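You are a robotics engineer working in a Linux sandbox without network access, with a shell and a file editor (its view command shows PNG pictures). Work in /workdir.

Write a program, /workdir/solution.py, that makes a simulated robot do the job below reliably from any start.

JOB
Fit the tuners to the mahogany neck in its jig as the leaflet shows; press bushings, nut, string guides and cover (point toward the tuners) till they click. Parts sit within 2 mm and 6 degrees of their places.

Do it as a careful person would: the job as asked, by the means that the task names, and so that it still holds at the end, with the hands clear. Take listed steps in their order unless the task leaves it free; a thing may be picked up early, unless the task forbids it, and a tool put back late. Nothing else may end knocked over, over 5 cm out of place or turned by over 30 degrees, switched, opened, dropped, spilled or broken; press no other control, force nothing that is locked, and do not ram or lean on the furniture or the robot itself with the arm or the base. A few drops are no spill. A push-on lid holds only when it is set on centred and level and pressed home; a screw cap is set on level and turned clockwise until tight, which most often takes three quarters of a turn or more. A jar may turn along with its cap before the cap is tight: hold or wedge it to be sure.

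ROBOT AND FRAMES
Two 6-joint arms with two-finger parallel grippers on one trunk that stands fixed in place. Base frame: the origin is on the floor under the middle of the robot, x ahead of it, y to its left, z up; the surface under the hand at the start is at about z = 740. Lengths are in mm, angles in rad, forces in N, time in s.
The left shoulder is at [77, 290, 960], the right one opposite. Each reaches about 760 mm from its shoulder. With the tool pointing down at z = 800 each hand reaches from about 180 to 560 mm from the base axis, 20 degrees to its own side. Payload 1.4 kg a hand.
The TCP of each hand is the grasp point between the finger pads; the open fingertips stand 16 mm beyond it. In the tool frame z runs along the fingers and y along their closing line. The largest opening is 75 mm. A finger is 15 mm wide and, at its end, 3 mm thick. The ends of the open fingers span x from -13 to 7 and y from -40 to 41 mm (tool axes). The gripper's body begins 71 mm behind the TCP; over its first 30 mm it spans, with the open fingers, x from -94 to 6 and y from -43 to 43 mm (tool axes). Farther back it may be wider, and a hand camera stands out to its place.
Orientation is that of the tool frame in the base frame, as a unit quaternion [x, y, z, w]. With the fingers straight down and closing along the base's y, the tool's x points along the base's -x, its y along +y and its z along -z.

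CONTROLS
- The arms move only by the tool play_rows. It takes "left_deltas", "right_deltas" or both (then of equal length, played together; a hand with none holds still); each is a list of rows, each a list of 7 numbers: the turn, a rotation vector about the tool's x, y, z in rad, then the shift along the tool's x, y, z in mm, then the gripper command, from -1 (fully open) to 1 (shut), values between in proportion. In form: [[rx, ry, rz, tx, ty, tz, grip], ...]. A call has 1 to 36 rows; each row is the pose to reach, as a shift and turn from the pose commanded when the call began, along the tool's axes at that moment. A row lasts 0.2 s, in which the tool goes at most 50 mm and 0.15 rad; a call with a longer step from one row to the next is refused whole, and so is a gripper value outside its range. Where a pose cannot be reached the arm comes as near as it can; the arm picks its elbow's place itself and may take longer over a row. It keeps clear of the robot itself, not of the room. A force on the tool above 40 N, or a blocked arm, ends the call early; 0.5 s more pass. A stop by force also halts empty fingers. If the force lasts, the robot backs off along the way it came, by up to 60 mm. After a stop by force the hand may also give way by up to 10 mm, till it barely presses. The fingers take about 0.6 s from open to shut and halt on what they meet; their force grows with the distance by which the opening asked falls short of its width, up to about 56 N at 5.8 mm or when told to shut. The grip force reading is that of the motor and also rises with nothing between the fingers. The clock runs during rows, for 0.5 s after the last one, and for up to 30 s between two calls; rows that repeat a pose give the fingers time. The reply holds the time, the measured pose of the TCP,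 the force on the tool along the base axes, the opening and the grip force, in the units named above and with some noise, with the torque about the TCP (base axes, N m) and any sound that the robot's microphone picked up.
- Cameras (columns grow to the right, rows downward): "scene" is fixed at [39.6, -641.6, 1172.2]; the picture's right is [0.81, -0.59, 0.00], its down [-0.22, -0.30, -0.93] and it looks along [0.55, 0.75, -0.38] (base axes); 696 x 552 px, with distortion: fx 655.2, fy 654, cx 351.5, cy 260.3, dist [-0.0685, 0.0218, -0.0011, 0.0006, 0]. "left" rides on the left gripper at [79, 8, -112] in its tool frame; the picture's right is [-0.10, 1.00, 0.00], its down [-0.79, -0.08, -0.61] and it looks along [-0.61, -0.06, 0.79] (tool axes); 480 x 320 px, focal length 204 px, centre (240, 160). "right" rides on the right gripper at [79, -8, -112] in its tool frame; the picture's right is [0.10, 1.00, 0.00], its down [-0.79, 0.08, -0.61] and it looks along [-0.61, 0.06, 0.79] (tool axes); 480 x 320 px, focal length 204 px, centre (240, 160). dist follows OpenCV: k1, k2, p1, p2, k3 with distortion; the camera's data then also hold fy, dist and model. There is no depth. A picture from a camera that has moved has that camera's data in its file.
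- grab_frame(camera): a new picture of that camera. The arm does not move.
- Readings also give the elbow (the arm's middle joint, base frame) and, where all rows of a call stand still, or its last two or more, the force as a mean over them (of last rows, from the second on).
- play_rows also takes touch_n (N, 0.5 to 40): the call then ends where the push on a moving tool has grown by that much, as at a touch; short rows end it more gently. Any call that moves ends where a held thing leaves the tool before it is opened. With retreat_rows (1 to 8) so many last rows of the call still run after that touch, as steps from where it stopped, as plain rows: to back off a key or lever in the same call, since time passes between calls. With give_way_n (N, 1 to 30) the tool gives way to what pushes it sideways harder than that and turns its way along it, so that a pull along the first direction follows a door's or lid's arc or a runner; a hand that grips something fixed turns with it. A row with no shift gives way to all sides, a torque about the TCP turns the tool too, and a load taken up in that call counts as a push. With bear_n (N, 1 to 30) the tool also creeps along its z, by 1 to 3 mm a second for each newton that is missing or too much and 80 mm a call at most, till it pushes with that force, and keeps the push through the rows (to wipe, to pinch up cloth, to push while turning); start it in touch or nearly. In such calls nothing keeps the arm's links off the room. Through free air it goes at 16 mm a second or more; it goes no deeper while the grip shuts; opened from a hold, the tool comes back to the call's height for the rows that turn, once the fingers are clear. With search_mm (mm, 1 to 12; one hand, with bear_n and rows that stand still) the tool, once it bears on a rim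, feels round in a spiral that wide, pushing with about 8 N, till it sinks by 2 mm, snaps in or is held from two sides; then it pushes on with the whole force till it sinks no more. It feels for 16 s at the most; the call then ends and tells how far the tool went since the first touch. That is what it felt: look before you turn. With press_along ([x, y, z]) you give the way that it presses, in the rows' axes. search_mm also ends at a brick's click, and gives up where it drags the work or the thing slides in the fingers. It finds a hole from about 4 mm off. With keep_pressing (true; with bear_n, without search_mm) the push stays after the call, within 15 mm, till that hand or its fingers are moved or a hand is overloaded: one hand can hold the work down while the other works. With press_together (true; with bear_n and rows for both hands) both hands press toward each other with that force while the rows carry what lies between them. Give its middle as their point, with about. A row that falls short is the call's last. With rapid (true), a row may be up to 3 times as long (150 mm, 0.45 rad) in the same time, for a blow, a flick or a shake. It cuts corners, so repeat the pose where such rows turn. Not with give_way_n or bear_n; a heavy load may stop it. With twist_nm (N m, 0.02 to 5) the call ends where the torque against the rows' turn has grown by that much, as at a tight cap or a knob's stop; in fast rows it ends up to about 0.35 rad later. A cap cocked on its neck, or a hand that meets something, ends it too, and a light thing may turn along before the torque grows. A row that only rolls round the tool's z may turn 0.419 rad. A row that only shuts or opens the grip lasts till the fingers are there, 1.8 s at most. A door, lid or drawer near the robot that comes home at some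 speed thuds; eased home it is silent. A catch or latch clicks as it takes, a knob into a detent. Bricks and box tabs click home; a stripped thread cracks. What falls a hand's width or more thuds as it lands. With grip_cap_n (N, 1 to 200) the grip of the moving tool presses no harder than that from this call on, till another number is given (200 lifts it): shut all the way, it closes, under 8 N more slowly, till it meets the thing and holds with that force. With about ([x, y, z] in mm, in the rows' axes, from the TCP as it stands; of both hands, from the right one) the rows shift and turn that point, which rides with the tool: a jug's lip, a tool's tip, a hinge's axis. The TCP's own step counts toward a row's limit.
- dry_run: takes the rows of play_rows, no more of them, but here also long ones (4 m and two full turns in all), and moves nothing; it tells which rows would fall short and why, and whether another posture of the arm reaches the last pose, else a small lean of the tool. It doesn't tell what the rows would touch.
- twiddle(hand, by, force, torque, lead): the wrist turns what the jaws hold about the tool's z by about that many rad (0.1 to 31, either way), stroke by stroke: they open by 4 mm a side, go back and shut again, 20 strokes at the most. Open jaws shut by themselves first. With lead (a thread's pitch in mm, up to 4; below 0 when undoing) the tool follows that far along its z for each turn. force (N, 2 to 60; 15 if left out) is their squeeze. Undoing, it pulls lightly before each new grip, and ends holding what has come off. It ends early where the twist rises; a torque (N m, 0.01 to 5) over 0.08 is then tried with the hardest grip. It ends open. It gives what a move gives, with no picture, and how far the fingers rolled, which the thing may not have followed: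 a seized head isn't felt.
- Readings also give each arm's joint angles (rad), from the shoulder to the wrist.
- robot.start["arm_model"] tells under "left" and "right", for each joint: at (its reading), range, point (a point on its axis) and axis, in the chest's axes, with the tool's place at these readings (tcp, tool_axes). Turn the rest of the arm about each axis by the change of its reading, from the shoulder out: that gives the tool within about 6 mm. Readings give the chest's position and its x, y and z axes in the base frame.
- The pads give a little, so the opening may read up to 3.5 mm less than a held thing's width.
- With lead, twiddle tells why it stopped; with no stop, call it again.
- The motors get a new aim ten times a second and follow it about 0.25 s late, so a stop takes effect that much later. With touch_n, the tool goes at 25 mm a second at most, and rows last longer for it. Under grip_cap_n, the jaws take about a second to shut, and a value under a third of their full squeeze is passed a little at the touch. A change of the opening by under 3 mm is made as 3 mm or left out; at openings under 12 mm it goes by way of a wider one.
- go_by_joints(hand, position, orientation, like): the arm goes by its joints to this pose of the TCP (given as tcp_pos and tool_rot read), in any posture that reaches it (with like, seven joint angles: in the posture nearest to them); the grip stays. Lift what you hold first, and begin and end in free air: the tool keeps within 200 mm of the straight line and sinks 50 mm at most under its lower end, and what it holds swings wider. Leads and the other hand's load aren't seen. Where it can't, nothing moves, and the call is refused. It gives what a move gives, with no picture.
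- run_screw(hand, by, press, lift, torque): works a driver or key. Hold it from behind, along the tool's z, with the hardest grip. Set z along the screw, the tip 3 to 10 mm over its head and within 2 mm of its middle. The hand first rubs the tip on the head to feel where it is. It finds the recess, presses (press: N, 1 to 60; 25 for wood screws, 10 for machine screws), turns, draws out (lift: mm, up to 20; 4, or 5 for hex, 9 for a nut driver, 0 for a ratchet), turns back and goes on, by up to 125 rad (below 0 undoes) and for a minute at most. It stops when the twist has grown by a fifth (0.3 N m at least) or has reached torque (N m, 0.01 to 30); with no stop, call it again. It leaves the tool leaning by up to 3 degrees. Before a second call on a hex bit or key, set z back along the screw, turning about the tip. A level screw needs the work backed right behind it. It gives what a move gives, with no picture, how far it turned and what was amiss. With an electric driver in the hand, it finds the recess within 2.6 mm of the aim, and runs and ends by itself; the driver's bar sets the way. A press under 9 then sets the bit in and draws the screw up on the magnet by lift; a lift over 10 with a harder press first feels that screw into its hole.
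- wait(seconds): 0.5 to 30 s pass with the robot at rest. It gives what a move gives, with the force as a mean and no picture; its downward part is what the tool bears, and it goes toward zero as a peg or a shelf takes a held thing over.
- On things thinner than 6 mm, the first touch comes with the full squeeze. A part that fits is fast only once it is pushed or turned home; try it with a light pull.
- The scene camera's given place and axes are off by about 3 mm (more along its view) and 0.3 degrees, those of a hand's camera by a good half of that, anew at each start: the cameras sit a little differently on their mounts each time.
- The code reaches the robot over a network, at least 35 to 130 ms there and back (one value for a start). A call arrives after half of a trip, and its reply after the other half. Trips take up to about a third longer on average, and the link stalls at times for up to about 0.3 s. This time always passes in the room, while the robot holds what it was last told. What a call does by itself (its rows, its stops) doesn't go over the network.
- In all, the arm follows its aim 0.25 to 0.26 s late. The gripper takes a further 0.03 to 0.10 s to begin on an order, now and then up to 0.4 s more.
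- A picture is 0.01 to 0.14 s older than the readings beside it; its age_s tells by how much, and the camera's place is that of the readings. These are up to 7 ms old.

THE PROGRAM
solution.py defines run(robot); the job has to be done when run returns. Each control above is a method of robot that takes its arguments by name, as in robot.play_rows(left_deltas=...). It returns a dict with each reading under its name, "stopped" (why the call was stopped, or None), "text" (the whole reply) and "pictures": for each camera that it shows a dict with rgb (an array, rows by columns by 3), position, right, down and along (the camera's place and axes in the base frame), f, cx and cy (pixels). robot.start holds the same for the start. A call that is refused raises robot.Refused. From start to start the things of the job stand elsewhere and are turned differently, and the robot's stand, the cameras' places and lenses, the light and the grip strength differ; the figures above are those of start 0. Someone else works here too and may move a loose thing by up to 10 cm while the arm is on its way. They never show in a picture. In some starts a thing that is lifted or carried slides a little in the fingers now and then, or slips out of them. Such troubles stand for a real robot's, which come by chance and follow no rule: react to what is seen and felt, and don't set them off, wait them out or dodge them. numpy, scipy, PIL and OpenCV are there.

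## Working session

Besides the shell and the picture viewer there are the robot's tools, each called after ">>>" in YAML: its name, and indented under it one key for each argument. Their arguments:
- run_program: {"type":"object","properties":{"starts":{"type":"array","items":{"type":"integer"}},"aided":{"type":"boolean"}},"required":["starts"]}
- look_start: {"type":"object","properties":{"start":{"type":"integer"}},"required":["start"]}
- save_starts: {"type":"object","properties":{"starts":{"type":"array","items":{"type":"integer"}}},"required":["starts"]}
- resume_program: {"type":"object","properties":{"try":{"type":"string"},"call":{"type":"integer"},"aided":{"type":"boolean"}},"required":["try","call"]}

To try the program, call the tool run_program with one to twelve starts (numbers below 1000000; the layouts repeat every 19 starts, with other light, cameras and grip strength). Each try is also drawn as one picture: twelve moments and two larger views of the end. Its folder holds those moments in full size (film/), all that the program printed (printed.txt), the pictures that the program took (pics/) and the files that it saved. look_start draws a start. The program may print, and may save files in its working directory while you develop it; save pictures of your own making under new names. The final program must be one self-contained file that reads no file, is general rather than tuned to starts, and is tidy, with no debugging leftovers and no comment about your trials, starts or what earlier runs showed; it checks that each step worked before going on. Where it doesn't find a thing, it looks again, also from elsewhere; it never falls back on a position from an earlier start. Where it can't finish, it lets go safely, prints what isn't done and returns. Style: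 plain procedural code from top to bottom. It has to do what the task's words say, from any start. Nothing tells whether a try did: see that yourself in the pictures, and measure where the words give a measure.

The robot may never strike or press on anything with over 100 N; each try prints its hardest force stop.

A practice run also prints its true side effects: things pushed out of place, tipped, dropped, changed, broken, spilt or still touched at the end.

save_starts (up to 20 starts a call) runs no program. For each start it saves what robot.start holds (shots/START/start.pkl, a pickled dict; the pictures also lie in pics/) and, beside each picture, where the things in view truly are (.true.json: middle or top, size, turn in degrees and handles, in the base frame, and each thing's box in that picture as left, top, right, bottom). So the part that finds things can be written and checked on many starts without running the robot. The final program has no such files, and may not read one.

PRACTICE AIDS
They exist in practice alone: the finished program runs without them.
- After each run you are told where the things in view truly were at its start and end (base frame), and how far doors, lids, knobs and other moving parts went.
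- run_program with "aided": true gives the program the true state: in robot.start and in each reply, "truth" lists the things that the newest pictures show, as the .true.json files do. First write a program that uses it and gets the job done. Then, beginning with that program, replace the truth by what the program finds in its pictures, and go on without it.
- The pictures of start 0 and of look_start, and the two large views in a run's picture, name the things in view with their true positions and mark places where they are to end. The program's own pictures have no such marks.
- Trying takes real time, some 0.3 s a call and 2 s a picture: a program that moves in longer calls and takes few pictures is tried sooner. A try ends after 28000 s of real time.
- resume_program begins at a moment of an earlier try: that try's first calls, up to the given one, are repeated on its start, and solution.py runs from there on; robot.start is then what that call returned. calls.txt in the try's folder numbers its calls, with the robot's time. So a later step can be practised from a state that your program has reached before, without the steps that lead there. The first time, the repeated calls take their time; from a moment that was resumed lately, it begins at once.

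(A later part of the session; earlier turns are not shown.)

```bash
cd /workdir; cat src/g_plan.py src/h_handle.py
```

```text
# ---------------------------------------------------------------- choosing grips

def gripper_points():
    """Points on the lower part of a finger (y from its inner face), on its upper part, and on the body."""
    def finger(levels, spacing):
        rows = []
        for z in levels:
            low, high, thick = (np.interp(-z, -FINGER_SECTIONS[:, 0], FINGER_SECTIONS[:, k]) for k in (1, 2, 3))
            across = np.linspace(low, high, int((high - low) / spacing) + 2)
            rows += [(x, y, z) for x in across for y in ((0, thick) if x in (low, high) or z == 16 else (thick,))]
        return np.array(rows)

    body = [(x, y, z) for x in (-94, 20) for y in (-43, -21, 0, 21, 43) for z in (-71, -101, -190)]
    body += [(79 + x, y, -112 + z) for x, z in ((15, 13), (-13, 15), (18, -18)) for y in (-24, -8, 8, 24)]
    return finger((16, 13, 10, 6, 2, -2, -6), 4), finger((-11, -18, -25, -33, -42, -51, -60), 14), np.array(body)


LOWER_FINGER, UPPER_FINGER, BODY_POINTS = gripper_points()
OPENING = 7.0  # by this much the fingers stand wider than a part as they come and go


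def grip_choices(model, holds):
    """Tool poses in a part's frame. A hold is (its centre, the tool's yaws, its width, depths in the pads)."""
    tools, widths, costs = [], [], []
    for centre, yaws, width, depths in holds:
        spots = np.array([(x, 0, 16 - depth) for x in (-2.5, 0.5, 3.3) for depth in depths])
        inside = np.minimum(16 - spots[:, 2], np.minimum(6 - spots[:, 0], 0.8 * (spots[:, 0] + 5) + 0.6 * (16 - spots[:, 2])))
        for yaw in np.radians(yaws):
            for pitch in np.arange(-180, 180, 6) * DEG:
                rotation = pointing_down(yaw, pitch)
                frames = pose(rotation, centre - spots @ rotation.T)
                x, y, z = np.moveaxis(apply(inverse(frames), model.skin[:, :3]), -1, 0)
                fouled = (abs(y) > width / 2 + 0.3) & (abs(y) < width / 2 + 11 + 0.2 * (16 - z)) & (z < 19) & (x < 9) & (x > -8 - 0.8 * (16 - z))
                clear = ~fouled.any(1)
                tools += list(frames[clear])
                widths += [width] * clear.sum()
                costs += list(0.25 * np.maximum(4.2 - inside[clear], 0) ** 2 + 0.02 * abs(spots[clear, 0] - 0.5))
    return Record(tools=np.array(tools), widths=np.array(widths), costs=np.array(costs))


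def part_grips():
    post = [((0, 0, 27), range(0, 360, 15), 5.8, (7,))]
    holds = {"far tuner": post, "near tuner": post,
             "bushing": [((0, 0, 6.9), range(0, 360, 15), 14.1, (2.2, 3, 3.8, 5))],
             "guide": [((0, 0, 14.1), range(0, 360, 15), 11.3, (2.2, 3, 3.8, 5, 7)), ((0, 0, 8), range(0, 360, 15), 7.0, (1.4,))],
             "nut": [((0, 0, z), (90, 270), 43.0, (1.2, 1.8, 2.6, 3.6, 5)) for z in (3, 4.8, 6.6)],
             "cover": [((0, -3, 7.5), (0, 180), 36.1, (2.2, 3, 3.8)), ((0, 3, 7.5), (90, 270), 21.0, (2.2, 3, 3.8))]}
    return {kind: grip_choices(S.shapes[kind], holds[kind]) for kind in holds}


def map_obstacles(ignored=None):
    """Heights of the bench and of all parts but one, widened a little and a lot."""
    map_ground()
    heights = S.ground.copy()
    for part in S.parts:
        if part is not ignored:
            points = apply(part.frame, S.shapes[part.kind].skin[:, :3])
            cells = np.clip((points[:, :2] - MAP_CORNER + 0.5).astype(int), 0, np.subtract(MAP_SIZE, 1))
            np.maximum.at(heights, tuple(cells.T), points[:, 2])
    x, y = np.arange(MAP_SIZE[0]) + MAP_CORNER[0], np.arange(MAP_SIZE[1]) + MAP_CORNER[1]
    leaflet = TABLE + np.outer(np.clip(2.4 * (x - 205), 0, 300), y > -105)
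    heights = np.maximum(heights, leaflet).astype(np.float32)
    S.obstacles = [cv2.dilate(heights, cv2.getStructuringElement(cv2.MORPH_ELLIPSE, (size, size))) for size in (3, 7, 13)]


def clash_cost(tools, openings):
    """How close the gripper comes to things in these poses; infinite where it would touch them."""
    def gap(points, heights):
        world = apply(tools.astype(np.float32), points.astype(np.float32))
        return (world[..., 2] - ground_at(world, heights)).min(-1)

    def both(finger):
        points = finger + np.reshape(openings, (-1, 1, 1)) * Y / 2
        return np.concatenate([points, points * [1, -1, 1]], 1)

    tight, wide, wider = S.obstacles
    tips, near = gap(both(LOWER_FINGER), tight), gap(both(LOWER_FINGER), wide)
    rest = np.minimum(gap(both(UPPER_FINGER), wider), gap(BODY_POINTS, wider) - 3)
    cost = 0.5 * np.maximum(1.8 - tips, 0) ** 2 + np.clip(0.5 - near, 0, 2) + 0.04 * np.maximum(8 - rest, 0) ** 2
    return np.where((tips > 0.3) & (rest > 1.5), cost, np.inf)


def pose_cost(hand, tools, openings):
    """How poorly these tool poses suit the arm and the room round them."""
    costs, openings = np.full(len(tools), np.inf), np.broadcast_to(openings, len(tools))
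    chosen = np.nonzero((tools[:, 2, 2] < -0.5) & (abs(tools[:, 2, 1]) < 0.72))[0]
    down = tools[chosen]
    costs[chosen] = (reach_cost(hand, down) + 0.3 * np.minimum(reach_cost(hand, shifted(down, 30 * Z)), 10)
                     + 2.2 * np.arccos(np.clip(-down[:, 2, 2], -1, 1)) ** 2 + 3 * down[:, 2, 1] ** 2 + body_cost(down))
    chosen = np.nonzero(costs < np.inf)[0]
    costs[chosen] += clash_cost(tools[chosen], openings[chosen])
    return costs


def body_cost(tools):
    """A penalty for poses that bring the gripper near the robot's trunk."""
    points = apply(shifted(tools, S.origin), np.array([[95.0, 0, -112], [-94, 0, -90], WRIST]))
    distance = np.hypot(np.maximum(points[..., 0], 0), np.maximum(abs(points[..., 1]) - 120, 0)).min(-1)
    return (np.maximum(190 - distance, 0) / 25) ** 2


def upright_spin(frame):
    """The same pose of a round part, spun so that its y axis is level."""
    level = np.cross(Z, frame[:3, 2])
    level = unit(level) if length(level) > 1e-4 else Y
    return pose(np.c_[np.cross(level, frame[:3, 2]), level, frame[:3, 2]], frame[:3, 3])


def spun(frame, angles):
    return frame @ pose(turn(np.outer(angles, Z)))


def equal_goals(kind, goal):
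    """The poses that are as good as the goal, by the part's symmetry."""
    count = S.shapes[kind].spins or 24
    return spun(goal, np.arange(count) * 2 * np.pi / count)


def set_down_costs(hand, kind, goal, chosen):
    """For each of the chosen grips, the least cost of bringing the part to the goal with it."""
    grips = S.grips[kind]
    tools, openings = grips.tools[chosen], grips.widths[chosen] + OPENING
    if S.shapes[kind].spins:
        return np.min([pose_cost(hand, frame @ tools, openings) for frame in equal_goals(kind, goal)], 0)
    yaws = np.arctan2(-tools[:, 0, 1], tools[:, 1, 1])
    plain = pose(turn(np.outer(-yaws, Z))) @ tools
    _, first, back = np.unique(np.round(plain.reshape(-1, 16), 2) + 0.0, axis=0, return_index=True, return_inverse=True)
    return np.min([pose_cost(hand, frame @ plain[first], openings[first]) for frame in equal_goals(kind, goal)], 0)[back]


def pick_costs(hand, part):
    grips = S.grips[part.kind]
    tools = part.frame @ grips.tools
    costs = pose_cost(hand, tools, grips.widths + OPENING) + grips.costs
    for tried_hand, tried in getattr(part, "failed", []):
        costs += (tried_hand == hand) * 4 * np.exp(-(length(tools[:, :3, :3] - tried[:3, :3]).sum(1) / 0.9) ** 2)
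    return costs


def free_spots(kind, hands, near, count=4):
    """Level, empty places on the bench that suit both of these hands."""
    radius = int(S.shapes[kind].radius if kind.endswith("tuner") else S.shapes[kind].radius + 10)
    disc = cv2.getStructuringElement(cv2.MORPH_ELLIPSE, (2 * radius + 1,) * 2)
    grid = np.array([(x, y, 0.0) for x in range(int(TABLE_FRONT) + radius + 15, 140, 8) for y in range(-300, 420, 8)])
    grid[:, 2] = ground_at(grid)
    even = ground_at(grid, cv2.dilate(S.obstacles[0], disc) - cv2.erode(S.ground, disc)) < 0.5
    spots = grid[even & (grid[:, 2] < 755) & (grid[:, 0] + S.origin[0] > 240)]
    crowding = np.maximum(ground_at(spots, cv2.dilate(S.obstacles[0], np.ones((91, 91)))) - spots[:, 2] - 10, 0)
    costs = crowding / 20 + length(spots[:, :2] - near[:2]) / 250 + 0.7 * (spots[:, 2] > TABLE + 1)
    for hand in hands:
        outward = np.arctan2(*(spots + S.origin - [60, 300 * SIDE[hand], 0])[:, 1::-1].T)
        options = [pose(turn(np.outer(outward, Z)) @ pointing_down(0, pitch), spots + 25 * Z) for pitch in (0, 0.3, 0.6)]
        costs = costs + np.min([reach_cost(hand, tools) + body_cost(tools) + 1.2 * k for k, tools in enumerate(options)], 0)
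    chosen = []
    while len(chosen) < count and costs.min(initial=np.inf) < np.inf:
        chosen.append(spots[costs.argmin()])
        costs[length(spots - chosen[-1]) < 55] = np.inf
    return chosen


def rested(kind, rotations, spot):
    """Poses of a part with these orientations that just touch level ground at a spot."""
    model = S.shapes[kind]
    positions = spot - rotations @ np.array(model.weight, float)
    positions[:, 2] = spot[2] - (rotations[:, 2] @ model.hull.T).min(1)
    return pose(rotations, positions)


def staging(hand, kind, tools, openings, grip_costs, goal):
    """The best way to set a part down for a fresh grip, as (which of these grips, the part's pose, the cost).

    The part is set down as nearly upright as the grip allows, where an arm can take it on to its goal.
    """
    grips, best = S.grips[kind], (None, None, np.inf)
    steep = np.nonzero(grips.tools[:, 2, 2] < -0.8)[0]
    finishing = {each: set_down_costs(each, kind, goal, steep) + grips.costs[steep] for each in HANDS}
    finisher = min(HANDS, key=lambda each: finishing[each].min())
    onward = np.argsort(finishing[finisher])[:400 if S.shapes[kind].spins else 2000]
    onward_tools, onward_openings = grips.tools[steep[onward]], grips.widths[steep[onward]] + OPENING
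    pitches = np.arctan2(-tools[:, 2, 0], -tools[:, 2, 2])
    spins = turn(np.outer(np.arange(24) * 15 * DEG, Z))
    for spot in free_spots(kind, {hand, finisher}, goal[:3, 3]):
        later = [np.min(pose_cost(finisher, frame @ onward_tools, onward_openings) + finishing[finisher][onward])
                 for frame in rested(kind, spins, spot)[::1 if S.shapes[kind].spins else 24]]
        later = np.minimum(np.broadcast_to(later, 24), 12)
        for low, high in ((-33, 50), (-26, 43), (-12, 30)):
            kept = np.clip(pitches, low * DEG, high * DEG)
            rotations = turn(np.outer(-kept, Y)) @ pointing_down() @ np.swapaxes(tools[:, :3, :3], 1, 2)
            rotations = (spins[:, None] @ rotations).reshape(-1, 3, 3)
            tilt = np.arccos(np.clip(rotations[:, 2, 2], -1, 1))
            heading = np.round(np.arctan2(rotations[:, 1, 0], rotations[:, 0, 0]) / (15 * DEG)).astype(int) % 24
            frames, which = rested(kind, rotations, spot), np.tile(np.arange(len(tools)), 24)
            costs = grip_costs[which] + 12 * tilt + np.where(tilt < 0.3, later[heading], 12)
            hopeful = np.nonzero(costs < best[2])[0]
            costs[hopeful] += pose_cost(hand, frames[hopeful] @ tools[which[hopeful]], openings[which[hopeful]])
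            if len(hopeful) and costs[hopeful].min() < best[2]:
                k = hopeful[costs[hopeful].argmin()]
                best = (which[k], frames[k], costs[k])
    return best


def plan_move(part, goal):
    """Chooses the hand and the grip that bring a part to its goal, or else a step nearer to it."""
    grips, plans = S.grips[part.kind], []
    costs = {hand: pick_costs(hand, part) for hand in HANDS}
    for hand in HANDS:
        chosen = np.nonzero(costs[hand] < np.inf)[0]
        if len(chosen):
            total = costs[hand][chosen] + set_down_costs(hand, part.kind, goal, chosen)
            plans.append((total.min(), hand, chosen[total.argmin()], True))
    if min(plans, default=[np.inf])[0] > 4:
        pitches = np.arctan2(-grips.tools[:, 2, 0], -grips.tools[:, 2, 2])
        for hand in HANDS:
            ranking = costs[hand] + 12 * abs(pitches - np.clip(pitches, -26 * DEG, 43 * DEG))
            chosen = np.argsort(ranking)[:min(300, np.sum(ranking < np.inf))]
            if len(chosen):
                which, _, cost = staging(hand, part.kind, grips.tools[chosen], grips.widths[chosen] + OPENING, costs[hand][chosen], goal)
                if cost < np.inf:
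                    plans.append((cost + 2, hand, chosen[which], False))
    cost, hand, index, direct = min(plans, default=[np.inf] * 4)
    if cost == np.inf:
        raise Setback(f"there is no way to grip the {part.kind}")
    return Record(hand=hand, grip=grips.tools[index], width=grips.widths[index], direct=direct, cost=cost)


# ---------------------------------------------------------------- looking closely

def landmarks_in(cameras):
    """Roughly how many landmarks each of these cameras would have near by in its picture."""
    frames = np.array([S.body[name] for name in BODY_STATE])[S.marks[::6, 16].astype(int)]
    local = apply(inverse(cameras), apply(frames, S.marks[::6, None, :3])[:, 0])
    x, y, depth = np.moveaxis(local, -1, 0)
    return np.sum((abs(x) < 1.1 * depth) & (y > -0.75 * depth) & (y < 0.2 * depth) & (depth < 300), 1)


def close_views(spot, radius, count=2, hands=HANDS):
    """Looks at a spot from near by, each time from another side."""
    choices = np.array([(yaw, pitch, distance) for yaw in np.arange(0, 360, 20) * DEG
                        for pitch in np.array([-10, 8, 22, 34]) * DEG for distance in (115, 135, 160, 190, 230) if distance > 3.5 * radius])
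    rotations = np.array([pointing_down(yaw, pitch) for yaw, pitch, _ in choices])
    sights = rotations @ [-np.sin(0.24), 0, np.cos(0.24)]
    line = spot - sights[:, None] * np.arange(12, 90, 3.0)[:, None]
    blocked = np.any(ground_at(line) > line[..., 2] - 3, 1)
    tools, costs = {}, {}
    for hand in hands:
        tools[hand] = pose(rotations, spot - sights * choices[:, 2:] - rotations @ S.arm[hand].mount[:3, 3])
        costs[hand] = (0.4 * reach_cost(hand, tools[hand]) + body_cost(tools[hand]) + choices[:, 2] / 50 + 4 * blocked
                       + 2 * abs(choices[:, 1] - 0.4) + clash_cost(shifted(tools[hand], -14 * Z), S.arm[hand].width)
                       + 3 * np.exp(-landmarks_in(tools[hand] @ S.arm[hand].mount) / 10))
    views = []
    for _ in range(count + 3):
        hand = min(hands, key=lambda each: costs[each].min() - 1.0 * (each == S.active))
        k = costs[hand].argmin()
        if len(views) == count or costs[hand][k] == np.inf:
            break
        for each in hands:
            costs[each] += 3 * np.exp(-(length(sights - sights[k]) / 0.55) ** 2)
        costs[hand][k] = np.inf
        if can_reach(hand, [tools[hand][k]]):
            travel(hand, tools[hand][k])
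            views.append(look(hand))
    if not views:
        raise Setback("no camera gets near")
    return views


def inspect(part):
    """Looks at a loose part afresh; it is struck off the list if it is gone."""
    map_obstacles()
    spot = middle_of(part)
    views = close_views(apply(part.frame, S.shapes[part.kind].hull).mean(0), S.shapes[part.kind].radius)
    S.parts.remove(part)
    kinds = [kind for kind, model in S.shapes.items() if model.colour == S.shapes[part.kind].colour]
    reach = S.shapes[part.kind].radius + 8
    area = [(spot[k] - reach, spot[k] + reach) for k in (0, 1)]
    found = sorted(find_parts(views, area, kinds, S.parts), key=lambda each: length(middle_of(each) - spot))
    S.parts += found
    note("inspect", views=views, part=part, found=found)
    if not found or found[0].kind != part.kind:
        S.missed_at = None if found else spot
        raise Setback(f"the {part.kind} isn't where it was")
    if not S.shapes[part.kind].spins:
        found[0].frame = upright_spin(found[0].frame)
    return found[0]


def information(rotation, spreads):
    """The information matrix of a pose whose turns and shifts along these axes have such spreads."""
    axes = np.kron(np.eye(2), rotation)
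    return axes @ np.diag(1 / np.square(spreads)) @ axes.T


def refit(kind, views, frame, axes, spreads, steps=np.zeros((0, 6))):
    """Fits a part near an expected pose, starting from that pose and from these twists of it."""
    model = S.shapes[kind]
    prior, hub = information(axes, spreads), apply(frame, np.array([model.weight], float))[0]
    twists = np.vstack([np.zeros(6), steps]) @ np.kron(np.eye(2), axes).T
    frames = refine(model, views, np.array([twisted(frame, twist, hub) for twist in twists]), prior, False, (2.0, 1.4, 1.0, 0.8))
    score, colour, edges = appraise(model, views, frames)
    k = np.argmax(score - 0.012 * abs(score.max()) * np.sqrt(np.sum(twists @ prior * twists, 1)))
    return Record(kind=kind, frame=frames[k], score=score[k], colour=colour[k], edges=edges[k])


def star(*sizes):
    """Twists of these sizes along each of the six axes, either way."""
    steps = np.vstack([np.diag(size) for size in sizes])
    return np.vstack([steps, -steps])[np.tile(steps.any(1), 2)]


def see_held(view):
    """Checks how the part sits in the fingers; a clear sign is needed that it has slid."""
    arm = S.arm[view.hand]
    held, tool = arm.held, view.camera @ arm.tool_in_camera
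    spin = 0.03 if held.kind.endswith("tuner") else 0.006
    still = refit(held.kind, [view], tool @ held.expected, tool[:3, :3], [spin, 0.012, spin, 0.3, 0.15, 0.2])
    slid = refit(held.kind, [view], tool @ held.expected, tool[:3, :3], [spin, 0.08, spin, 0.8, 0.15, 0.8],
                 star([0, 0.2, 0, 1.8, 0, 1.8], [0, 0.4, 0, 3.6, 0, 3.6]))
    note("held", view=view, part=still, change=twist_between(held.expected, inverse(tool) @ still.frame), gain=slid.edges - still.edges,
         slid=twist_between(held.expected, inverse(tool) @ slid.frame))
    if slid.edges > still.edges + 0.12 and slid.score > still.score:
        held.expected = held.frame = inverse(tool) @ slid.frame
    else:
        held.frame = twisted(held.frame, twist_between(held.frame, inverse(tool) @ still.frame) / 2)


# ---------------------------------------------------------------- picking up and setting down

def approach_of(tool):
    """The way up that keeps a part between the open fingers."""
    return unit(Z - tool[:3, 1] * tool[2, 1])


def squeezed(kind, frame, grip):
    """A part's pose in the tool frame once the pads have lined it up as the grip intends."""
    closing = grip[:3, 1]
    wanted = frame[:3, :3].T @ Y
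    closing = unit(wanted * [1, 1, 0]) if kind not in ("nut", "cover") else closing
    centre = apply(frame, grip[None, :3, 3] + 12 * grip[:3, 2])[0]
    frame = twisted(frame, np.r_[np.cross(frame[:3, :3] @ closing, Y), 0, 0, 0], centre)
    return shifted(frame, Y * (inverse(grip)[1, 3] - frame[1, 3]))


def check_grip(hand):
    """Notices when the part has left the fingers."""
    arm = S.arm[hand]
    if not arm.held.width - 4.5 < arm.width < arm.held.width + 2.5 or arm.width < 2.5:
        note("lost", width=arm.width)
        kind, arm.held, S.missed_at = arm.held.kind, None, tool_pose(hand)[:3, 3]
        raise Setback(f"the {kind} isn't in the fingers as it should be")


def pick(part, move):
    hand, arm = move.hand, S.arm[move.hand]
    tool = part.frame @ move.grip
    way, height = approach_of(tool), 28 if part.kind.endswith("tuner") else 17
    part.failed = getattr(part, "failed", []) + [(hand, tool)]
    if not can_reach(hand, [shifted(tool, height * way), tool]):
        raise Setback(f"the {hand} arm can't get at the {part.kind}")
    arm.grip = 1 - (move.width + OPENING) / 37.5
    travel(hand, shifted(tool, (height + 4) * way))
    settle(hand, shifted(tool, height * way), 2.5, 3, 2, pace=6)
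    view = look(hand)
    seen = refit(part.kind, [view], part.frame, np.eye(3), [0.01, 0.01, 0.02, 1, 1, 0.1], star([0, 0, 0, 2, 2, 0]))
    note("before", view=view, part=seen, change=twist_between(part.frame, seen.frame))
    if seen.colour < 0.1 or seen.edges < 0.15:
        S.parts.remove(part)
        S.missed_at = middle_of(part)
        raise Setback(f"the {part.kind} isn't where it was")
    tool = seen.frame @ move.grip
    settle(hand, shifted(tool, (height - 7) * way), 1.5, 3, 3, pace=5)
    settle(hand, shifted(tool, 4 * way), 1.5, 2, 2, pace=5)
    settle(hand, tool, 1.2, 0.7, 4)
    set_fingers(hand, 0)
    reached = tool_pose(hand)
    note("shut", miss=twist_between(tool, reached), width=arm.width)
    frame = squeezed(part.kind, inverse(reached) @ seen.frame, move.grip)
    arm.held = Record(kind=part.kind, frame=frame, expected=frame, width=move.width, source=part)
    S.parts.remove(part)
    check_grip(hand)
    glide(hand, shifted(reached, 25 * way), 8)
    check_grip(hand)


def hold_over(hand, goals, height):
    """Brings the held part over the handiest of these goals, and gives that goal."""
    held = S.arm[hand].held
    map_obstacles()
    tools = goals @ inverse(held.frame)
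    costs = pose_cost(hand, shifted(tools, 1.5 * Z), held.width + OPENING)
    for k in np.argsort(costs)[:4]:
        if costs[k] < np.inf and can_reach(hand, [shifted(tools[k], height * Z), tools[k]]):
            travel(hand, shifted(tools[k], (height + 6) * Z))
            settle(hand, shifted(tools[k], height * Z), 2, 2, 2, pace=6)
            check_grip(hand)
            view = look(hand)
            note("held", view=view, part=Record(kind=held.kind, frame=tool_pose(hand) @ held.frame))
            return goals[k]
    raise Setback(f"the {held.kind} can't be brought to its place in this grip")


def bring(hand, frame, across, along, tries):
    """Nudges the held part to a pose, minding its foot most; gives how far the foot is then off."""
    held = S.arm[hand].held
    tool, foot = frame @ inverse(held.frame), held.frame[:3, 3]
    settle(hand, tool, across, along, tries, foot)
    return -miss_of(hand, tool, foot)


def lower_into(hand, goal, depth, play_room, taps=8):
    """Lowers the held part into a recess; as long as it lands on the rim, it is lifted and tried again."""
    for _ in range(taps):
        before = bring(hand, shifted(goal, (depth + 2) * Z), play_room, 1.2, 4)
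        off = bring(hand, shifted(goal, -0.5 * Z), 0, 0, 1)
        note("tap", before=before, off=off)
        check_grip(hand)
        if off[2] < depth - 2:
            return
    raise Setback(f"the {S.arm[hand].held.kind} won't go into its place")


def let_go(hand):
    """Opens the fingers a little and lifts them clear."""
    arm = S.arm[hand]
    tool = tool_pose(hand)
    part = Record(kind=arm.held.kind, frame=tool @ arm.held.frame, fitted=False)
    set_fingers(hand, max(arm.held.width + OPENING, 13))
    arm.held = None
    S.parts.append(part)
    glide(hand, shifted(tool, 30 * approach_of(tool)), 6)
    return part


def set_aside(hand, goal):
    """Sets the held part down where it can be gripped afresh."""
    held = S.arm[hand].held
    map_obstacles()
    _, frame, cost = staging(hand, held.kind, inverse(held.frame)[None], np.array([held.width + OPENING]), np.zeros(1), goal)
    if cost == np.inf:
        raise Setback(f"there is nowhere to set the {held.kind} down")
    hold_over(hand, frame[None], 12)
    bring(hand, shifted(frame, 4 * Z), 2, 1.5, 2)
    bring(hand, shifted(frame, -0.5 * Z), 2, 0.8, 2)
    let_go(hand)


def fetch(kind, goal):
    """Gets a loose part of this kind into a hand, in a grip that serves to bring it to the goal."""
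    for _ in range(5):
        loose = [part for part in S.parts if part.kind == kind and not part.fitted]
        if not loose:
            raise Setback(f"no loose {kind} is in sight")
        part = inspect(min(loose, key=lambda part: length(middle_of(part) - goal[:3, 3]) + 300 * len(getattr(part, "failed", []))
                           - 1000 * (part is S.parts[-1])))
        map_obstacles(part)
        move = plan_move(part, goal)
        note("plan", move=move)
        pick(part, move)
        if move.direct:
            return move.hand
        set_aside(move.hand, goal)
    raise Setback(f"the {kind} won't come to hand")
```

```bash
cd /workdir; cat src/i_job.py src/j_neck.py src/z_run.py; cat lib.py mk.py show.py rec.py
```

```text
# ---------------------------------------------------------------- the tuners

POCKET_FLOOR, POCKET_DEPTH = 759.3, 5.7


def tuner_goal(x, y):
    return S.body["jig"] @ pose(turn(Z * np.pi * (x < 0)), (x, y, POCKET_FLOOR))


def seat_tuner(x, y):
    kind, goal = "far tuner" if x > 0 else "near tuner", tuner_goal(x, y)
    hand = fetch(kind, goal)
    hold_over(hand, goal[None], POCKET_DEPTH + 7)
    lower_into(hand, goal, POCKET_DEPTH, 0.7)
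    bring(hand, goal, 1.5, 0.7, 2)
    part = let_go(hand)
    view = look(hand)
    seen = refit(kind, [view], goal, np.eye(3), [0.01, 0.01, 0.05, 1, 1, 0.2], star([0, 0, 0, 2, 2, 0]))
    note("after", view=view, part=seen, off=twist_between(goal, seen.frame))
    part.frame, part.fitted = seen.frame, True


# ---------------------------------------------------------------- the neck

NECK_WEIGHT, NECK_BALANCE, NECK_LEVEL, POST_TOP = 4.0, 255.0, 769.5, 795.7


def neck_grip(start, goal):
    """The left tool's pose on the neck; it leans toward the robot as far as the reach demands."""
    choices = np.array([(yaw, pitch, lean) for yaw in (-90, 90) for pitch in range(-20, 31, 5) for lean in range(0, 37, 3)]) * DEG
    grips = np.array([pose(turn(-Y * lean) @ pointing_down(yaw, pitch), (0, NECK_BALANCE, 16 + 7 * lean)) for yaw, pitch, lean in choices])
    costs = 8 * choices[:, 2] ** 2 + 3 * (choices[:, 1] - 0.1) ** 2
    for frame, weight in ((start, 0.3), (shifted(start, 45 * Z), 0.3), (goal, 1), (shifted(goal, 45 * Z), 0.3)):
        costs += weight * (reach_cost("left", frame @ grips) + body_cost(frame @ grips))
    if costs.min() == np.inf:
        raise Setback("the neck is out of reach")
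    note("neckgrip", choice=choices[costs.argmin()] / DEG, cost=costs.min())
    return grips[costs.argmin()]


def see_carried_neck(hand, spread):
    """Measures how the neck hangs in the left hand."""
    held = S.arm["left"].held
    expect_body("neck", tool_pose("left") @ held.frame, spread)
    S.body["neck"] = tool_pose("left") @ held.frame
    view = look(hand)
    note("carried", view=view, change=twist_between(tool_pose("left") @ held.frame, S.body["neck"]), neck=dg(S.body["neck"]), f=S.arm["left"].force)
    held.frame = inverse(tool_pose("left")) @ S.body["neck"]


def steer_neck(frame, across, along, tries):
    """Nudges the carried neck until its head and its heel are where this pose has them."""
    held = S.arm["left"].held
    for _ in range(tries):
        neck = tool_pose("left") @ held.frame
        head, heel = (apply(frame, np.outer([0, NECK_END], Y)) - apply(neck, np.outer([0, NECK_END], Y)))
        note("steer", head=head, heel=heel, roll=twist_between(neck, frame)[1] / DEG)
        if length(head[:2]) < across and abs(head[2]) < along and abs(heel[0]) < 2 * across and abs(heel[2]) < 2 * along:
            return True
        nudge("left", frame @ inverse(held.frame), (held.frame @ [0, 60, 0, 1])[:3], [170, 60, 200])
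        check_grip("left")
    return False


def mount_neck():
    arm, goal = S.arm["left"], S.body["jig"] @ pose(position=NECK_LEVEL * Z)
    grip = neck_grip(S.body["neck"], goal)
    tool = S.body["neck"] @ grip
    arm.grip = 1 - 70 / 37.5
    travel("left", shifted(tool, -45 * tool[:3, 2]))
    note("pic", view=look("left"))
    tool = S.body["neck"] @ grip
    glide("left", shifted(tool, -12 * tool[:3, 2]), 8)
    settle("left", tool, 2, 2, 4, np.zeros(3), pace=5)
    set_fingers("left", 0)
    note("shut", miss=twist_between(tool, tool_pose("left")), width=arm.width)
    arm.held = Record(kind="neck", frame=inverse(tool_pose("left")) @ S.body["neck"], width=48)
    see_carried_neck("left", [0.01, 0.08, 0.02, 2, 1, 2])
    bear("left", NECK_WEIGHT)
    see_carried_neck("left", [0.02, 0.08, 0.02, 2, 1, 2])
    glide("left", shifted(tool_pose("left"), 30 * Z), 6)
    see_carried_neck("left", [0.02, 0.05, 0.02, 2, 1, 2])
    start = tool_pose("left") @ arm.held.frame
    glide("left", pose(goal[:3, :3], np.r_[start[:2, 3] - [20, 0], POST_TOP + 20]) @ inverse(arm.held.frame), 8)
    glide("left", shifted(goal, (POST_TOP + 18 - NECK_LEVEL) * Z) @ inverse(arm.held.frame), 10)
    see_carried_neck("left", [0.01, 0.01, 0.01, 1, 1, 1])
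    travel("right", viewpoint("right", goal[:3, 3] + [0, -15, 50], 195, steepness=12 * DEG)[0], 890)
    see_carried_neck("right", [0.01, 0.01, 0.01, 2, 2, 2])
    for height, across in ((POST_TOP + 5, 1.0), (POST_TOP + 3, 0.7), (POST_TOP - 6, 1.5), (NECK_LEVEL + 8, 1.5), (NECK_LEVEL + 1.5, 0.7)):
        steer_neck(shifted(goal, (height - NECK_LEVEL) * Z), across, 1.5, 6)
        see_carried_neck("right", [0.004, 0.01, 0.004, 1, 1, 1])
    bear("left", 0.0)
    see_carried_neck("right", [0.004, 0.01, 0.004, 1, 1, 1])
    set_fingers("left", 64)
    arm.held = None
    tool = tool_pose("left")
    glide("left", shifted(tool, -45 * tool[:3, 2]), 8)
    expect_body("neck", S.body["neck"], [0.004, 0.02, 0.004, 1, 1, 1])
    for hand in HANDS:
        note("placed", view=look(hand), neck=dg(S.body["neck"]))


# ---------------------------------------------------------------- the job

def free_hands():
    """Leaves both hands empty, open and up, setting down what they still hold."""
    for hand, arm in S.arm.items():
        if arm.held:
            rise(hand)
            set_aside(hand, np.eye(4))
        if arm.grip > 0.6:
            set_fingers(hand, 22)
        rise(hand)


def accomplish(task, kind, step, *details):
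    """Takes a step of the job, and takes it afresh after each setback."""
    for _ in range(7):
        try:
            free_hands()
            take_stock(kind)
            return step(*details)
        except (Setback, S.robot.Refused) as trouble:
            print(f"{task}: {trouble}")
            note("setback", trouble=trouble)
    raise Setback(f"{task} didn't work out")
# development: loads the source parts into this namespace
import glob,pickle,sys,time
for f in sorted(glob.glob('/workdir/src/*.py')): exec(compile(open(f).read(),f,'exec'))
from mont import mont
from util import start,truth
np.set_printoptions(precision=2,suppress=True,linewidth=180)
def bgr(v,gamma=1): return np.ascontiguousarray((np.clip(v[:,:,::-1]/255.,0,1)**gamma*255).astype(np.uint8))
def replay(path,each=None):
    D=pickle.load(open(path,'rb'));cur={}
    begin(Record(start=D['start'],grab_frame=lambda camera:{'pictures':{camera:cur['p']}}));expect_bench();V=[];first=True
    for h in HANDS[::-1]:
        cur['p']=D['start']['pictures'][h];v=snap(h);n=nest_in(v)
        try: fit_fingers(h,[(v,S.arm[h].width)])
        except Setback as e: print(e)
        if n is None: print('no nest',h);continue
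        if first: S.origin=S.origin+n;v=snap(h);first=False
        anchor(v);V.append(v);v.tag='start';v.k=-1
    if each: each()
    for k,e in enumerate(D['log']):
        if e['cam']=='scene': continue
        take_readings(e['read']);cur['p']=e['pic'];v=look(e['cam']);v.tag=e['tag'];v.k=k;v.truth=e['truth'];V.append(v)
    return V
def draw(v,pts,col=(0,0,255),im=None,sc=1):
    if im is None: im=cv2.resize(bgr(v.rgb),None,fx=sc,fy=sc,interpolation=cv2.INTER_CUBIC)
    uv,z=project(v.camera,pts)
    for u,w in (uv[z>20]+.5)*sc-.5:
        if abs(u)+abs(w)<1e4: cv2.circle(im,(int(round(u)),int(round(w))),0 if sc<3 else 1,col,-1)
    return im
def markpts():
    F=np.array([S.body[n] for n in BODY_STATE])[S.marks[:,16].astype(int)]
    return np.einsum('nij,nj->ni',F[:,:3,:3],S.marks[:,:3])+F[:,:3,3]
def ortho(V,x0,x1,y0,y1,z,sc,F=np.eye(4),pw=6):
    # picture right = +y, down = +x (so that it is seen from above, unmirrored)
    gy,gx=np.meshgrid(np.arange(y0,y1,1/sc),np.arange(x0,x1,1/sc));P=apply(F,np.stack([gx,gy,gx*0+z],-1).reshape(-1,3)).reshape(gx.shape+(3,));A=0;W=1e-30
    for v in V:
        if v.matches<60: continue
        uv,d=project(v.camera,P);ok=(d>20)&(uv[...,0]>0)&(uv[...,0]<479)&(uv[...,1]>0)&(uv[...,1]<319)
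        uv=uv.astype('f4');ok&=cv2.remap(v.mask,uv,None,0)==0
        w=ok*((v.camera[2,3]-P[...,2])/np.maximum(d,20)**3*1e4)**pw
        A=A+cv2.remap(v.rgb,uv,None,cv2.INTER_CUBIC)*w[...,None];W=W+w
    return A/W[...,None]
def grid(im,x0,y0,sc,step=10):
    for k in range(int(np.ceil(y0/step)),int((y0+im.shape[1]/sc)/step)+1):
        u=int(round((k*step-y0)*sc));cv2.line(im,(u,0),(u,8),(0,255,255));cv2.putText(im,str(k*step),(u-10,20),0,.4,(0,255,255))
        for j in range(int(np.ceil(x0/step)),int((x0+im.shape[0]/sc)/step)+1):
            w=int(round((j*step-x0)*sc));cv2.drawMarker(im,(u,w),(0,255,255),0,3)
            cv2.putText(im,str(j*step),(2,w+4),0,.4,(0,255,255))
    return im
def slim(v): return Record(**{**vars(v),'rgb':v.rgb.astype(np.uint8),'tone':None,'mat':S.arm[v.hand].mat if not hasattr(v,'mat') else v.mat})
def fat(v):
    rgb=v.rgb.astype('f4');l=np.log(rgb+2)
    return Record(**{**vars(v),'rgb':rgb,'tone':np.dstack([l[...,0]-l[...,1],l[...,2]-l[...,1],l[...,1]])-v.mat})
def extra(r): return [l for l in r['text'].split('\n') if not l.startswith(('left_','right_','chest','time_s','left joints','right joints','head pan','truth'))]
def overlay(v,parts,c,half,out=200):
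    uv,d=project(v.camera,np.array(c,float));r=half*204/d;k=out/(2*r);A=np.array([[k,0,out/2-.5-k*uv[0]],[0,k,out/2-.5-k*uv[1]]])
    im=cv2.warpAffine(bgr(v.rgb,.8),A,(out,out),flags=cv2.INTER_CUBIC)
    for p in parts:
        P=visible_edges(S.shapes[p.kind],p.frame[None],v,110)[0][0]
        for u,w in project(v.camera,P)[0]*k+A[:,2]:
            if 0<=u<out-1 and 0<=w<out-1: im[int(w+.5),int(u+.5)]=(255,0,255)
    return im
def mid(p):
    C=np.vstack([b.corners for b in S.shapes[p.kind].solids]);return apply(p.frame,((C.min(0)+C.max(0))/2)[None])[0]
def dg(T): return np.r_[turn_of(T),T[:3,3]]
def tilt(p): return np.degrees(np.arccos(np.clip(p.frame[2,2],-1,1)))
def text(im,t): cv2.putText(im,t,(2,12),0,.42,(0,255,255));return im
LOG=[]
def note(what,**k):
    if not hasattr(S.robot,'n'): return
    def sl(v):
        v=slim(v);v.maps=v.slopes=None;return v
    e=dict(what=what,call=S.robot.n,**k)
    if 'view' in e: e['view']=sl(e['view'])
    if 'views' in e: e['views']=[sl(v) for v in e['views']]
    for n in ('part',):
        if n in e and e[n] is not None: e[n]=Record(**vars(e[n]))
    if 'found' in e: e['found']=[Record(**vars(p)) for p in e['found']]
    if what not in('settle','nudge','press'): e['truth']=S.robot.truth;e['body']=dict(S.body)
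    LOG.append(e)
    def f(x):
        if isinstance(x,np.ndarray) and x.shape==(6,): return str(np.r_[x[:3]/DEG,x[3:]].round(1))
        if isinstance(x,Record) and hasattr(x,'kind'): return '<%s %s t%.0f c%.2f e%.2f>'%(x.kind,x.frame[:3,3].round(1),tilt(x),getattr(x,'colour',0),getattr(x,'edges',0))
        if isinstance(x,Record) and hasattr(x,'matches'): return 'm%d/%.0f%%'%(x.matches,100*getattr(x,'share',0))
        if isinstance(x,Record): return ' '.join(f'{a}={f(b)}' for a,b in vars(x).items() if not (isinstance(b,np.ndarray) and b.ndim>1))
        if isinstance(x,list): return ','.join(map(f,x))
        if isinstance(x,float): return '%.2f'%x
        if isinstance(x,np.ndarray): return str(x.round(1))
        return str(x)
    with open('log.txt','a') as o: print(S.robot.n,what,*[f'{a}={f(b)}' for a,b in k.items()],file=o)
def checkpoint(name=None):
    d={k:v for k,v in vars(S).items() if k not in('robot','shapes','grips','obstacles','ground','footing','reply')}
    pickle.dump(d,open(f'ck_{S.robot.n}.pkl','wb'));note('checkpoint',name=name)
def restore(robot,path):
    S.missed_at=None;S.searches=0
    vars(S).update(pickle.load(open(path,'rb')));S.robot=robot;robot.n=int(path.split('_')[-1][:-4]);S.shapes=part_shapes();S.grips=part_grips();S.reply=robot.start
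    if len(S.state)==86:
        S.state=np.r_[S.state,np.zeros(6)];P=np.eye(92)*1e-10;P[:86,:86]=S.spread;S.spread=P;S.body['jig']=np.eye(4);S.marks[S.marks[:,16]<0,16]=3
    for a in S.arm.values(): a.load=getattr(a,'load',0.)
    map_obstacles()
def savelog(): pickle.dump(dict(log=LOG,origin=S.origin,cradle=getattr(S,'cradle',None)),open('notes.pkl','wb'))
# mk.py CHECKPOINT|- 'body' : writes an experiment as solution.py
import sys,textwrap
ck=sys.argv[1];body=sys.stdin.read()
open('/workdir/solution.py','w').write('''import os;os.environ['OMP_NUM_THREADS']='1';os.environ['OPENBLAS_NUM_THREADS']='1'
import sys;sys.path.insert(0,'/workdir')
from lib import *
from rec import Tape
def run(robot):
    robot=Tape(robot);t0=time.time()
    try:
        %s
%s
    except Setback as e: print('SETBACK',e)
    finally: savelog();print(robot.n,'%%.0fs'%%(time.time()-t0))
'''%("begin(robot)" if ck=='-' else "restore(robot,'/workdir/runs/%s.pkl')"%ck,textwrap.indent(body,' '*8)))
from lib import *
def notes(run):
    import glob
    d=glob.glob(f'runs/{run}*')[0] if not os.path.isdir('runs/'+run) else 'runs/'+run
    D=pickle.load(open(d+'/notes.pkl','rb'));S.shapes=getattr(S,'shapes',None) or part_shapes();return D
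import os
if __name__=='__main__':
    D=notes(sys.argv[1]);sel=sys.argv[2].split(',');lo,hi=(int(a) for a in sys.argv[3:5]) if len(sys.argv)>4 else (0,1e9);ims=[]
    full=os.environ.get('FULL');sz=int(os.environ.get('SZ',220))
    for e in D['log']:
        if not(e['what'] in sel or str(e['call']) in sel or sel==['all']) or not lo<=e['call']<=hi: continue
        for v in e.get('views',[e['view']] if 'view' in e else []):
            P=e.get('found') or ([e['part']] if e.get('part') is not None else [])
            if full or not P: im=bgr(v.rgb,.8)
            else: im=overlay(v,[] if os.environ.get('RAW') else P,mid(P[0]),S.shapes[P[0].kind].radius*(.75 if 'tuner' in P[0].kind else 1)+8,sz)
            ims.append(text(im,'%d %s'%(e['call'],e['what'])))
    mont(ims,3 if ims[0].shape[1]>400 else min(len(ims),1400//sz),'v/a.png')
# development: a stand-in for the robot that counts calls and keeps the truth
class Tape:
    def __init__(s,robot):
        s.r=robot;s.start=robot.start;s.Refused=robot.Refused;s.n=0;s.truth=robot.start.get('truth')
    def __getattr__(s,name):
        f=getattr(s.r,name)
        def g(**k):
            s.n+=1;r=f(**k)
            if r.get('truth'): s.truth=r['truth']
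            x=[l for l in r['text'].split('\n') if l and not l.startswith(('left_','right_','chest','time_s','left joints','right joints','head pan','truth','pictures'))]
            if name not in('grab_frame',) and x and 'every row is in reach' not in x[0]:
                with open('log.txt','a') as o: print(s.n,'  >>',name,' | '.join(x)[:400],file=o)
            return r
        return g
```

```bash
cd /workdir; cat runs/026_start0/log.txt | grep -v 'nudge\|settle' | head -80
```

```text
330 neckgrip choice=[90.  0. 15.] cost=1.05
335 pic view=m165/85%
338 shut miss=[-0.1 -0.1  0.1  1.4  0.8 -0.5] width=46.60
339 carried view=m105/77% change=[ 0.   0.3 -0.2 -0.9 -0.6 -0.3] neck=[  0.1   0.2   0.6 115.8  -9.4 764.1] f=[-4.2 -0.4  0.4]
341 carried view=m101/74% change=[ 0.2  0.3  0.2  0.2 -0.8 -0.2] neck=[  0.2   0.3   0.7 116.6 -10.6 765.8] f=[-3.3 -0.4 -3.5]
343 carried view=m111/75% change=[-0.1  0.1 -0.  -0.2 -0.1  0.3] neck=[  0.1   1.5   0.8 110.4 -11.2 788.6] f=[-5.   0.8 -5.4]
346 carried view=m125/59% change=[-0.1 -0.4  0.1  0.7  0.   0.4] neck=[  0.2  -0.2   0.1  -0.5   2.  812.7] f=[ 2.8 -0.8 -6.1]
349 carried view=m291/48% change=[ 0.1  0.1 -0.2 -1.3  1.9 -1.4] neck=[  0.3  -0.1  -0.2  -2.4   3.4 811.1] f=[ 2.6 -0.4 -4.5]
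349 steer head=[  2.4  -3.4 -10.4] heel=[  1.   -3.4 -12.8] roll=0.07
350 steer head=[ 0.2 -2.5 -4.3] heel=[-0.3 -2.5 -4. ] roll=0.23
351 steer head=[-1.9 -1.  -0.9] heel=[-0.7 -1.   0.4] roll=0.33
352 steer head=[-1.   0.2 -0.4] heel=[-0.2  0.3  2.5] roll=0.18
353 steer head=[1.6 0.9 1.2] heel=[1.7 0.9 2.4] roll=-0.32
354 steer head=[3.4 0.8 1.9] heel=[2.6 0.8 3. ] roll=-0.85
356 carried view=m309/51% change=[ 0.   0.1  0.   0.4  0.1 -0.2] neck=[  0.2   0.7  -0.   -1.2  -0.6 798.7] f=[-1.7  0.2 -4.8]
356 steer head=[ 1.2  0.6 -0. ] heel=[ 1.   0.6 -1.7] roll=-0.71
357 steer head=[-1.3  0.8 -0.9] heel=[ 1.3  0.8 -2.1] roll=-0.54
358 steer head=[-1.3  0.3 -0.4] heel=[ 0.4  0.3 -3.2] roll=-0.37
359 steer head=[0.6 1.1 1.2] heel=[-1.   1.1 -1.1] roll=-0.63
360 steer head=[ 0.4  1.5 -0.7] heel=[-1.1  1.5  0.6] roll=-0.64
361 steer head=[-0.1  0.3 -0.2] heel=[-1.5  0.3  1.1] roll=-0.66
363 carried view=m315/52% change=[ 0.1 -0.   0.  -0.3  0.1  0. ] neck=[ -0.1   0.6  -0.1  -0.3  -0.1 798.9] f=[-1.1 -0.4 -4.1]
363 steer head=[ 0.3  0.1 -9.2] heel=[-1.   0.1 -8.5] roll=-0.63
364 steer head=[-4.9  1.1 -7.5] heel=[-6.8  1.2 -1.6] roll=0.47
365 steer head=[-4.5  1.9 -6.9] heel=[-6.9  2.   2.1] roll=0.85
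366 steer head=[-4.2  1.4 -5.5] heel=[-1.9  1.5  4.1] roll=0.29
367 steer head=[-3.9  0.7 -3.9] heel=[0.3 0.8 3.7] roll=0.14
368 steer head=[ 1.1 -3.9  6.8] heel=[ 4.5 -3.8 -0.7] roll=-0.87
370 carried view=m305/51% change=[-0.2 -0.3  0.2  0.3  0.3  1. ] neck=[  0.4   0.7   0.3  -2.    3.3 784.6] f=[-4.   0.9 -4.5]
370 steer head=[ 2.  -3.3 -7.1] heel=[  5.2  -3.2 -11. ] roll=-0.66
371 steer head=[ 1.1 -1.6  3. ] heel=[ 4.1 -1.6 -0.2] roll=-0.79
372 steer head=[ 1.1 -1.4  3.8] heel=[ 1.1 -1.4 -0.8] roll=-0.50
373 steer head=[ 1.4 -1.   3.9] heel=[-0.1 -1.  -0.9] roll=-0.57
374 steer head=[ 1.2 -0.8  3.6] heel=[-0.1 -0.8 -0.5] roll=-0.50
375 steer head=[ 0.9 -0.2  2.5] heel=[-0.3 -0.2 -0. ] roll=-0.48
377 carried view=m283/48% change=[-0.1 -0.1  0.   0.4  0.6  0.8] neck=[ -0.1   0.3  -0.3  -0.2  -0.5 777.8] f=[-3.4  0.6 -5.1]
377 steer head=[ 0.2  0.5 -6.8] heel=[-2.7  0.5 -6.2] roll=-0.31
378 steer head=[ 0.5  0.8 -4. ] heel=[-2.2  0.8 -1.6] roll=-0.49
379 steer head=[-1.2  0.3 -3.5] heel=[-2.9  0.3 -1.8] roll=-0.53
380 steer head=[-0.9  0.5 -4. ] heel=[-3.6  0.5 -1.5] roll=-0.58
381 steer head=[-0.9  0.8 -3.4] heel=[-4.7  0.8 -1.3] roll=-0.25
382 steer head=[-2.1 -0.1 -2.7] heel=[-3.7 -0.1 -1.1] roll=0.09
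384 carried view=m284/48% change=[ 0.  -0.2 -0.  -0.3  0.2  0.4] neck=[ -0.2  -0.4  -0.2   1.5   0.6 773.8] f=[0.6 1.9 4.3]
386 carried view=m255/43% change=[ 0.  -0.  -0.   0.9  0.3  0.8] neck=[ -0.1  -0.5  -0.4   0.6   0.7 773.4] f=[-0.8  2.3  8.1]
389 placed view=m177/75% neck=[ -0.2  -0.2  -0.4   0.2   0.7 772.6]
390 placed view=m294/50% neck=[ -0.1   0.3  -0.5  -0.7   0.9 771.6]
390 checkpoint name=None
```

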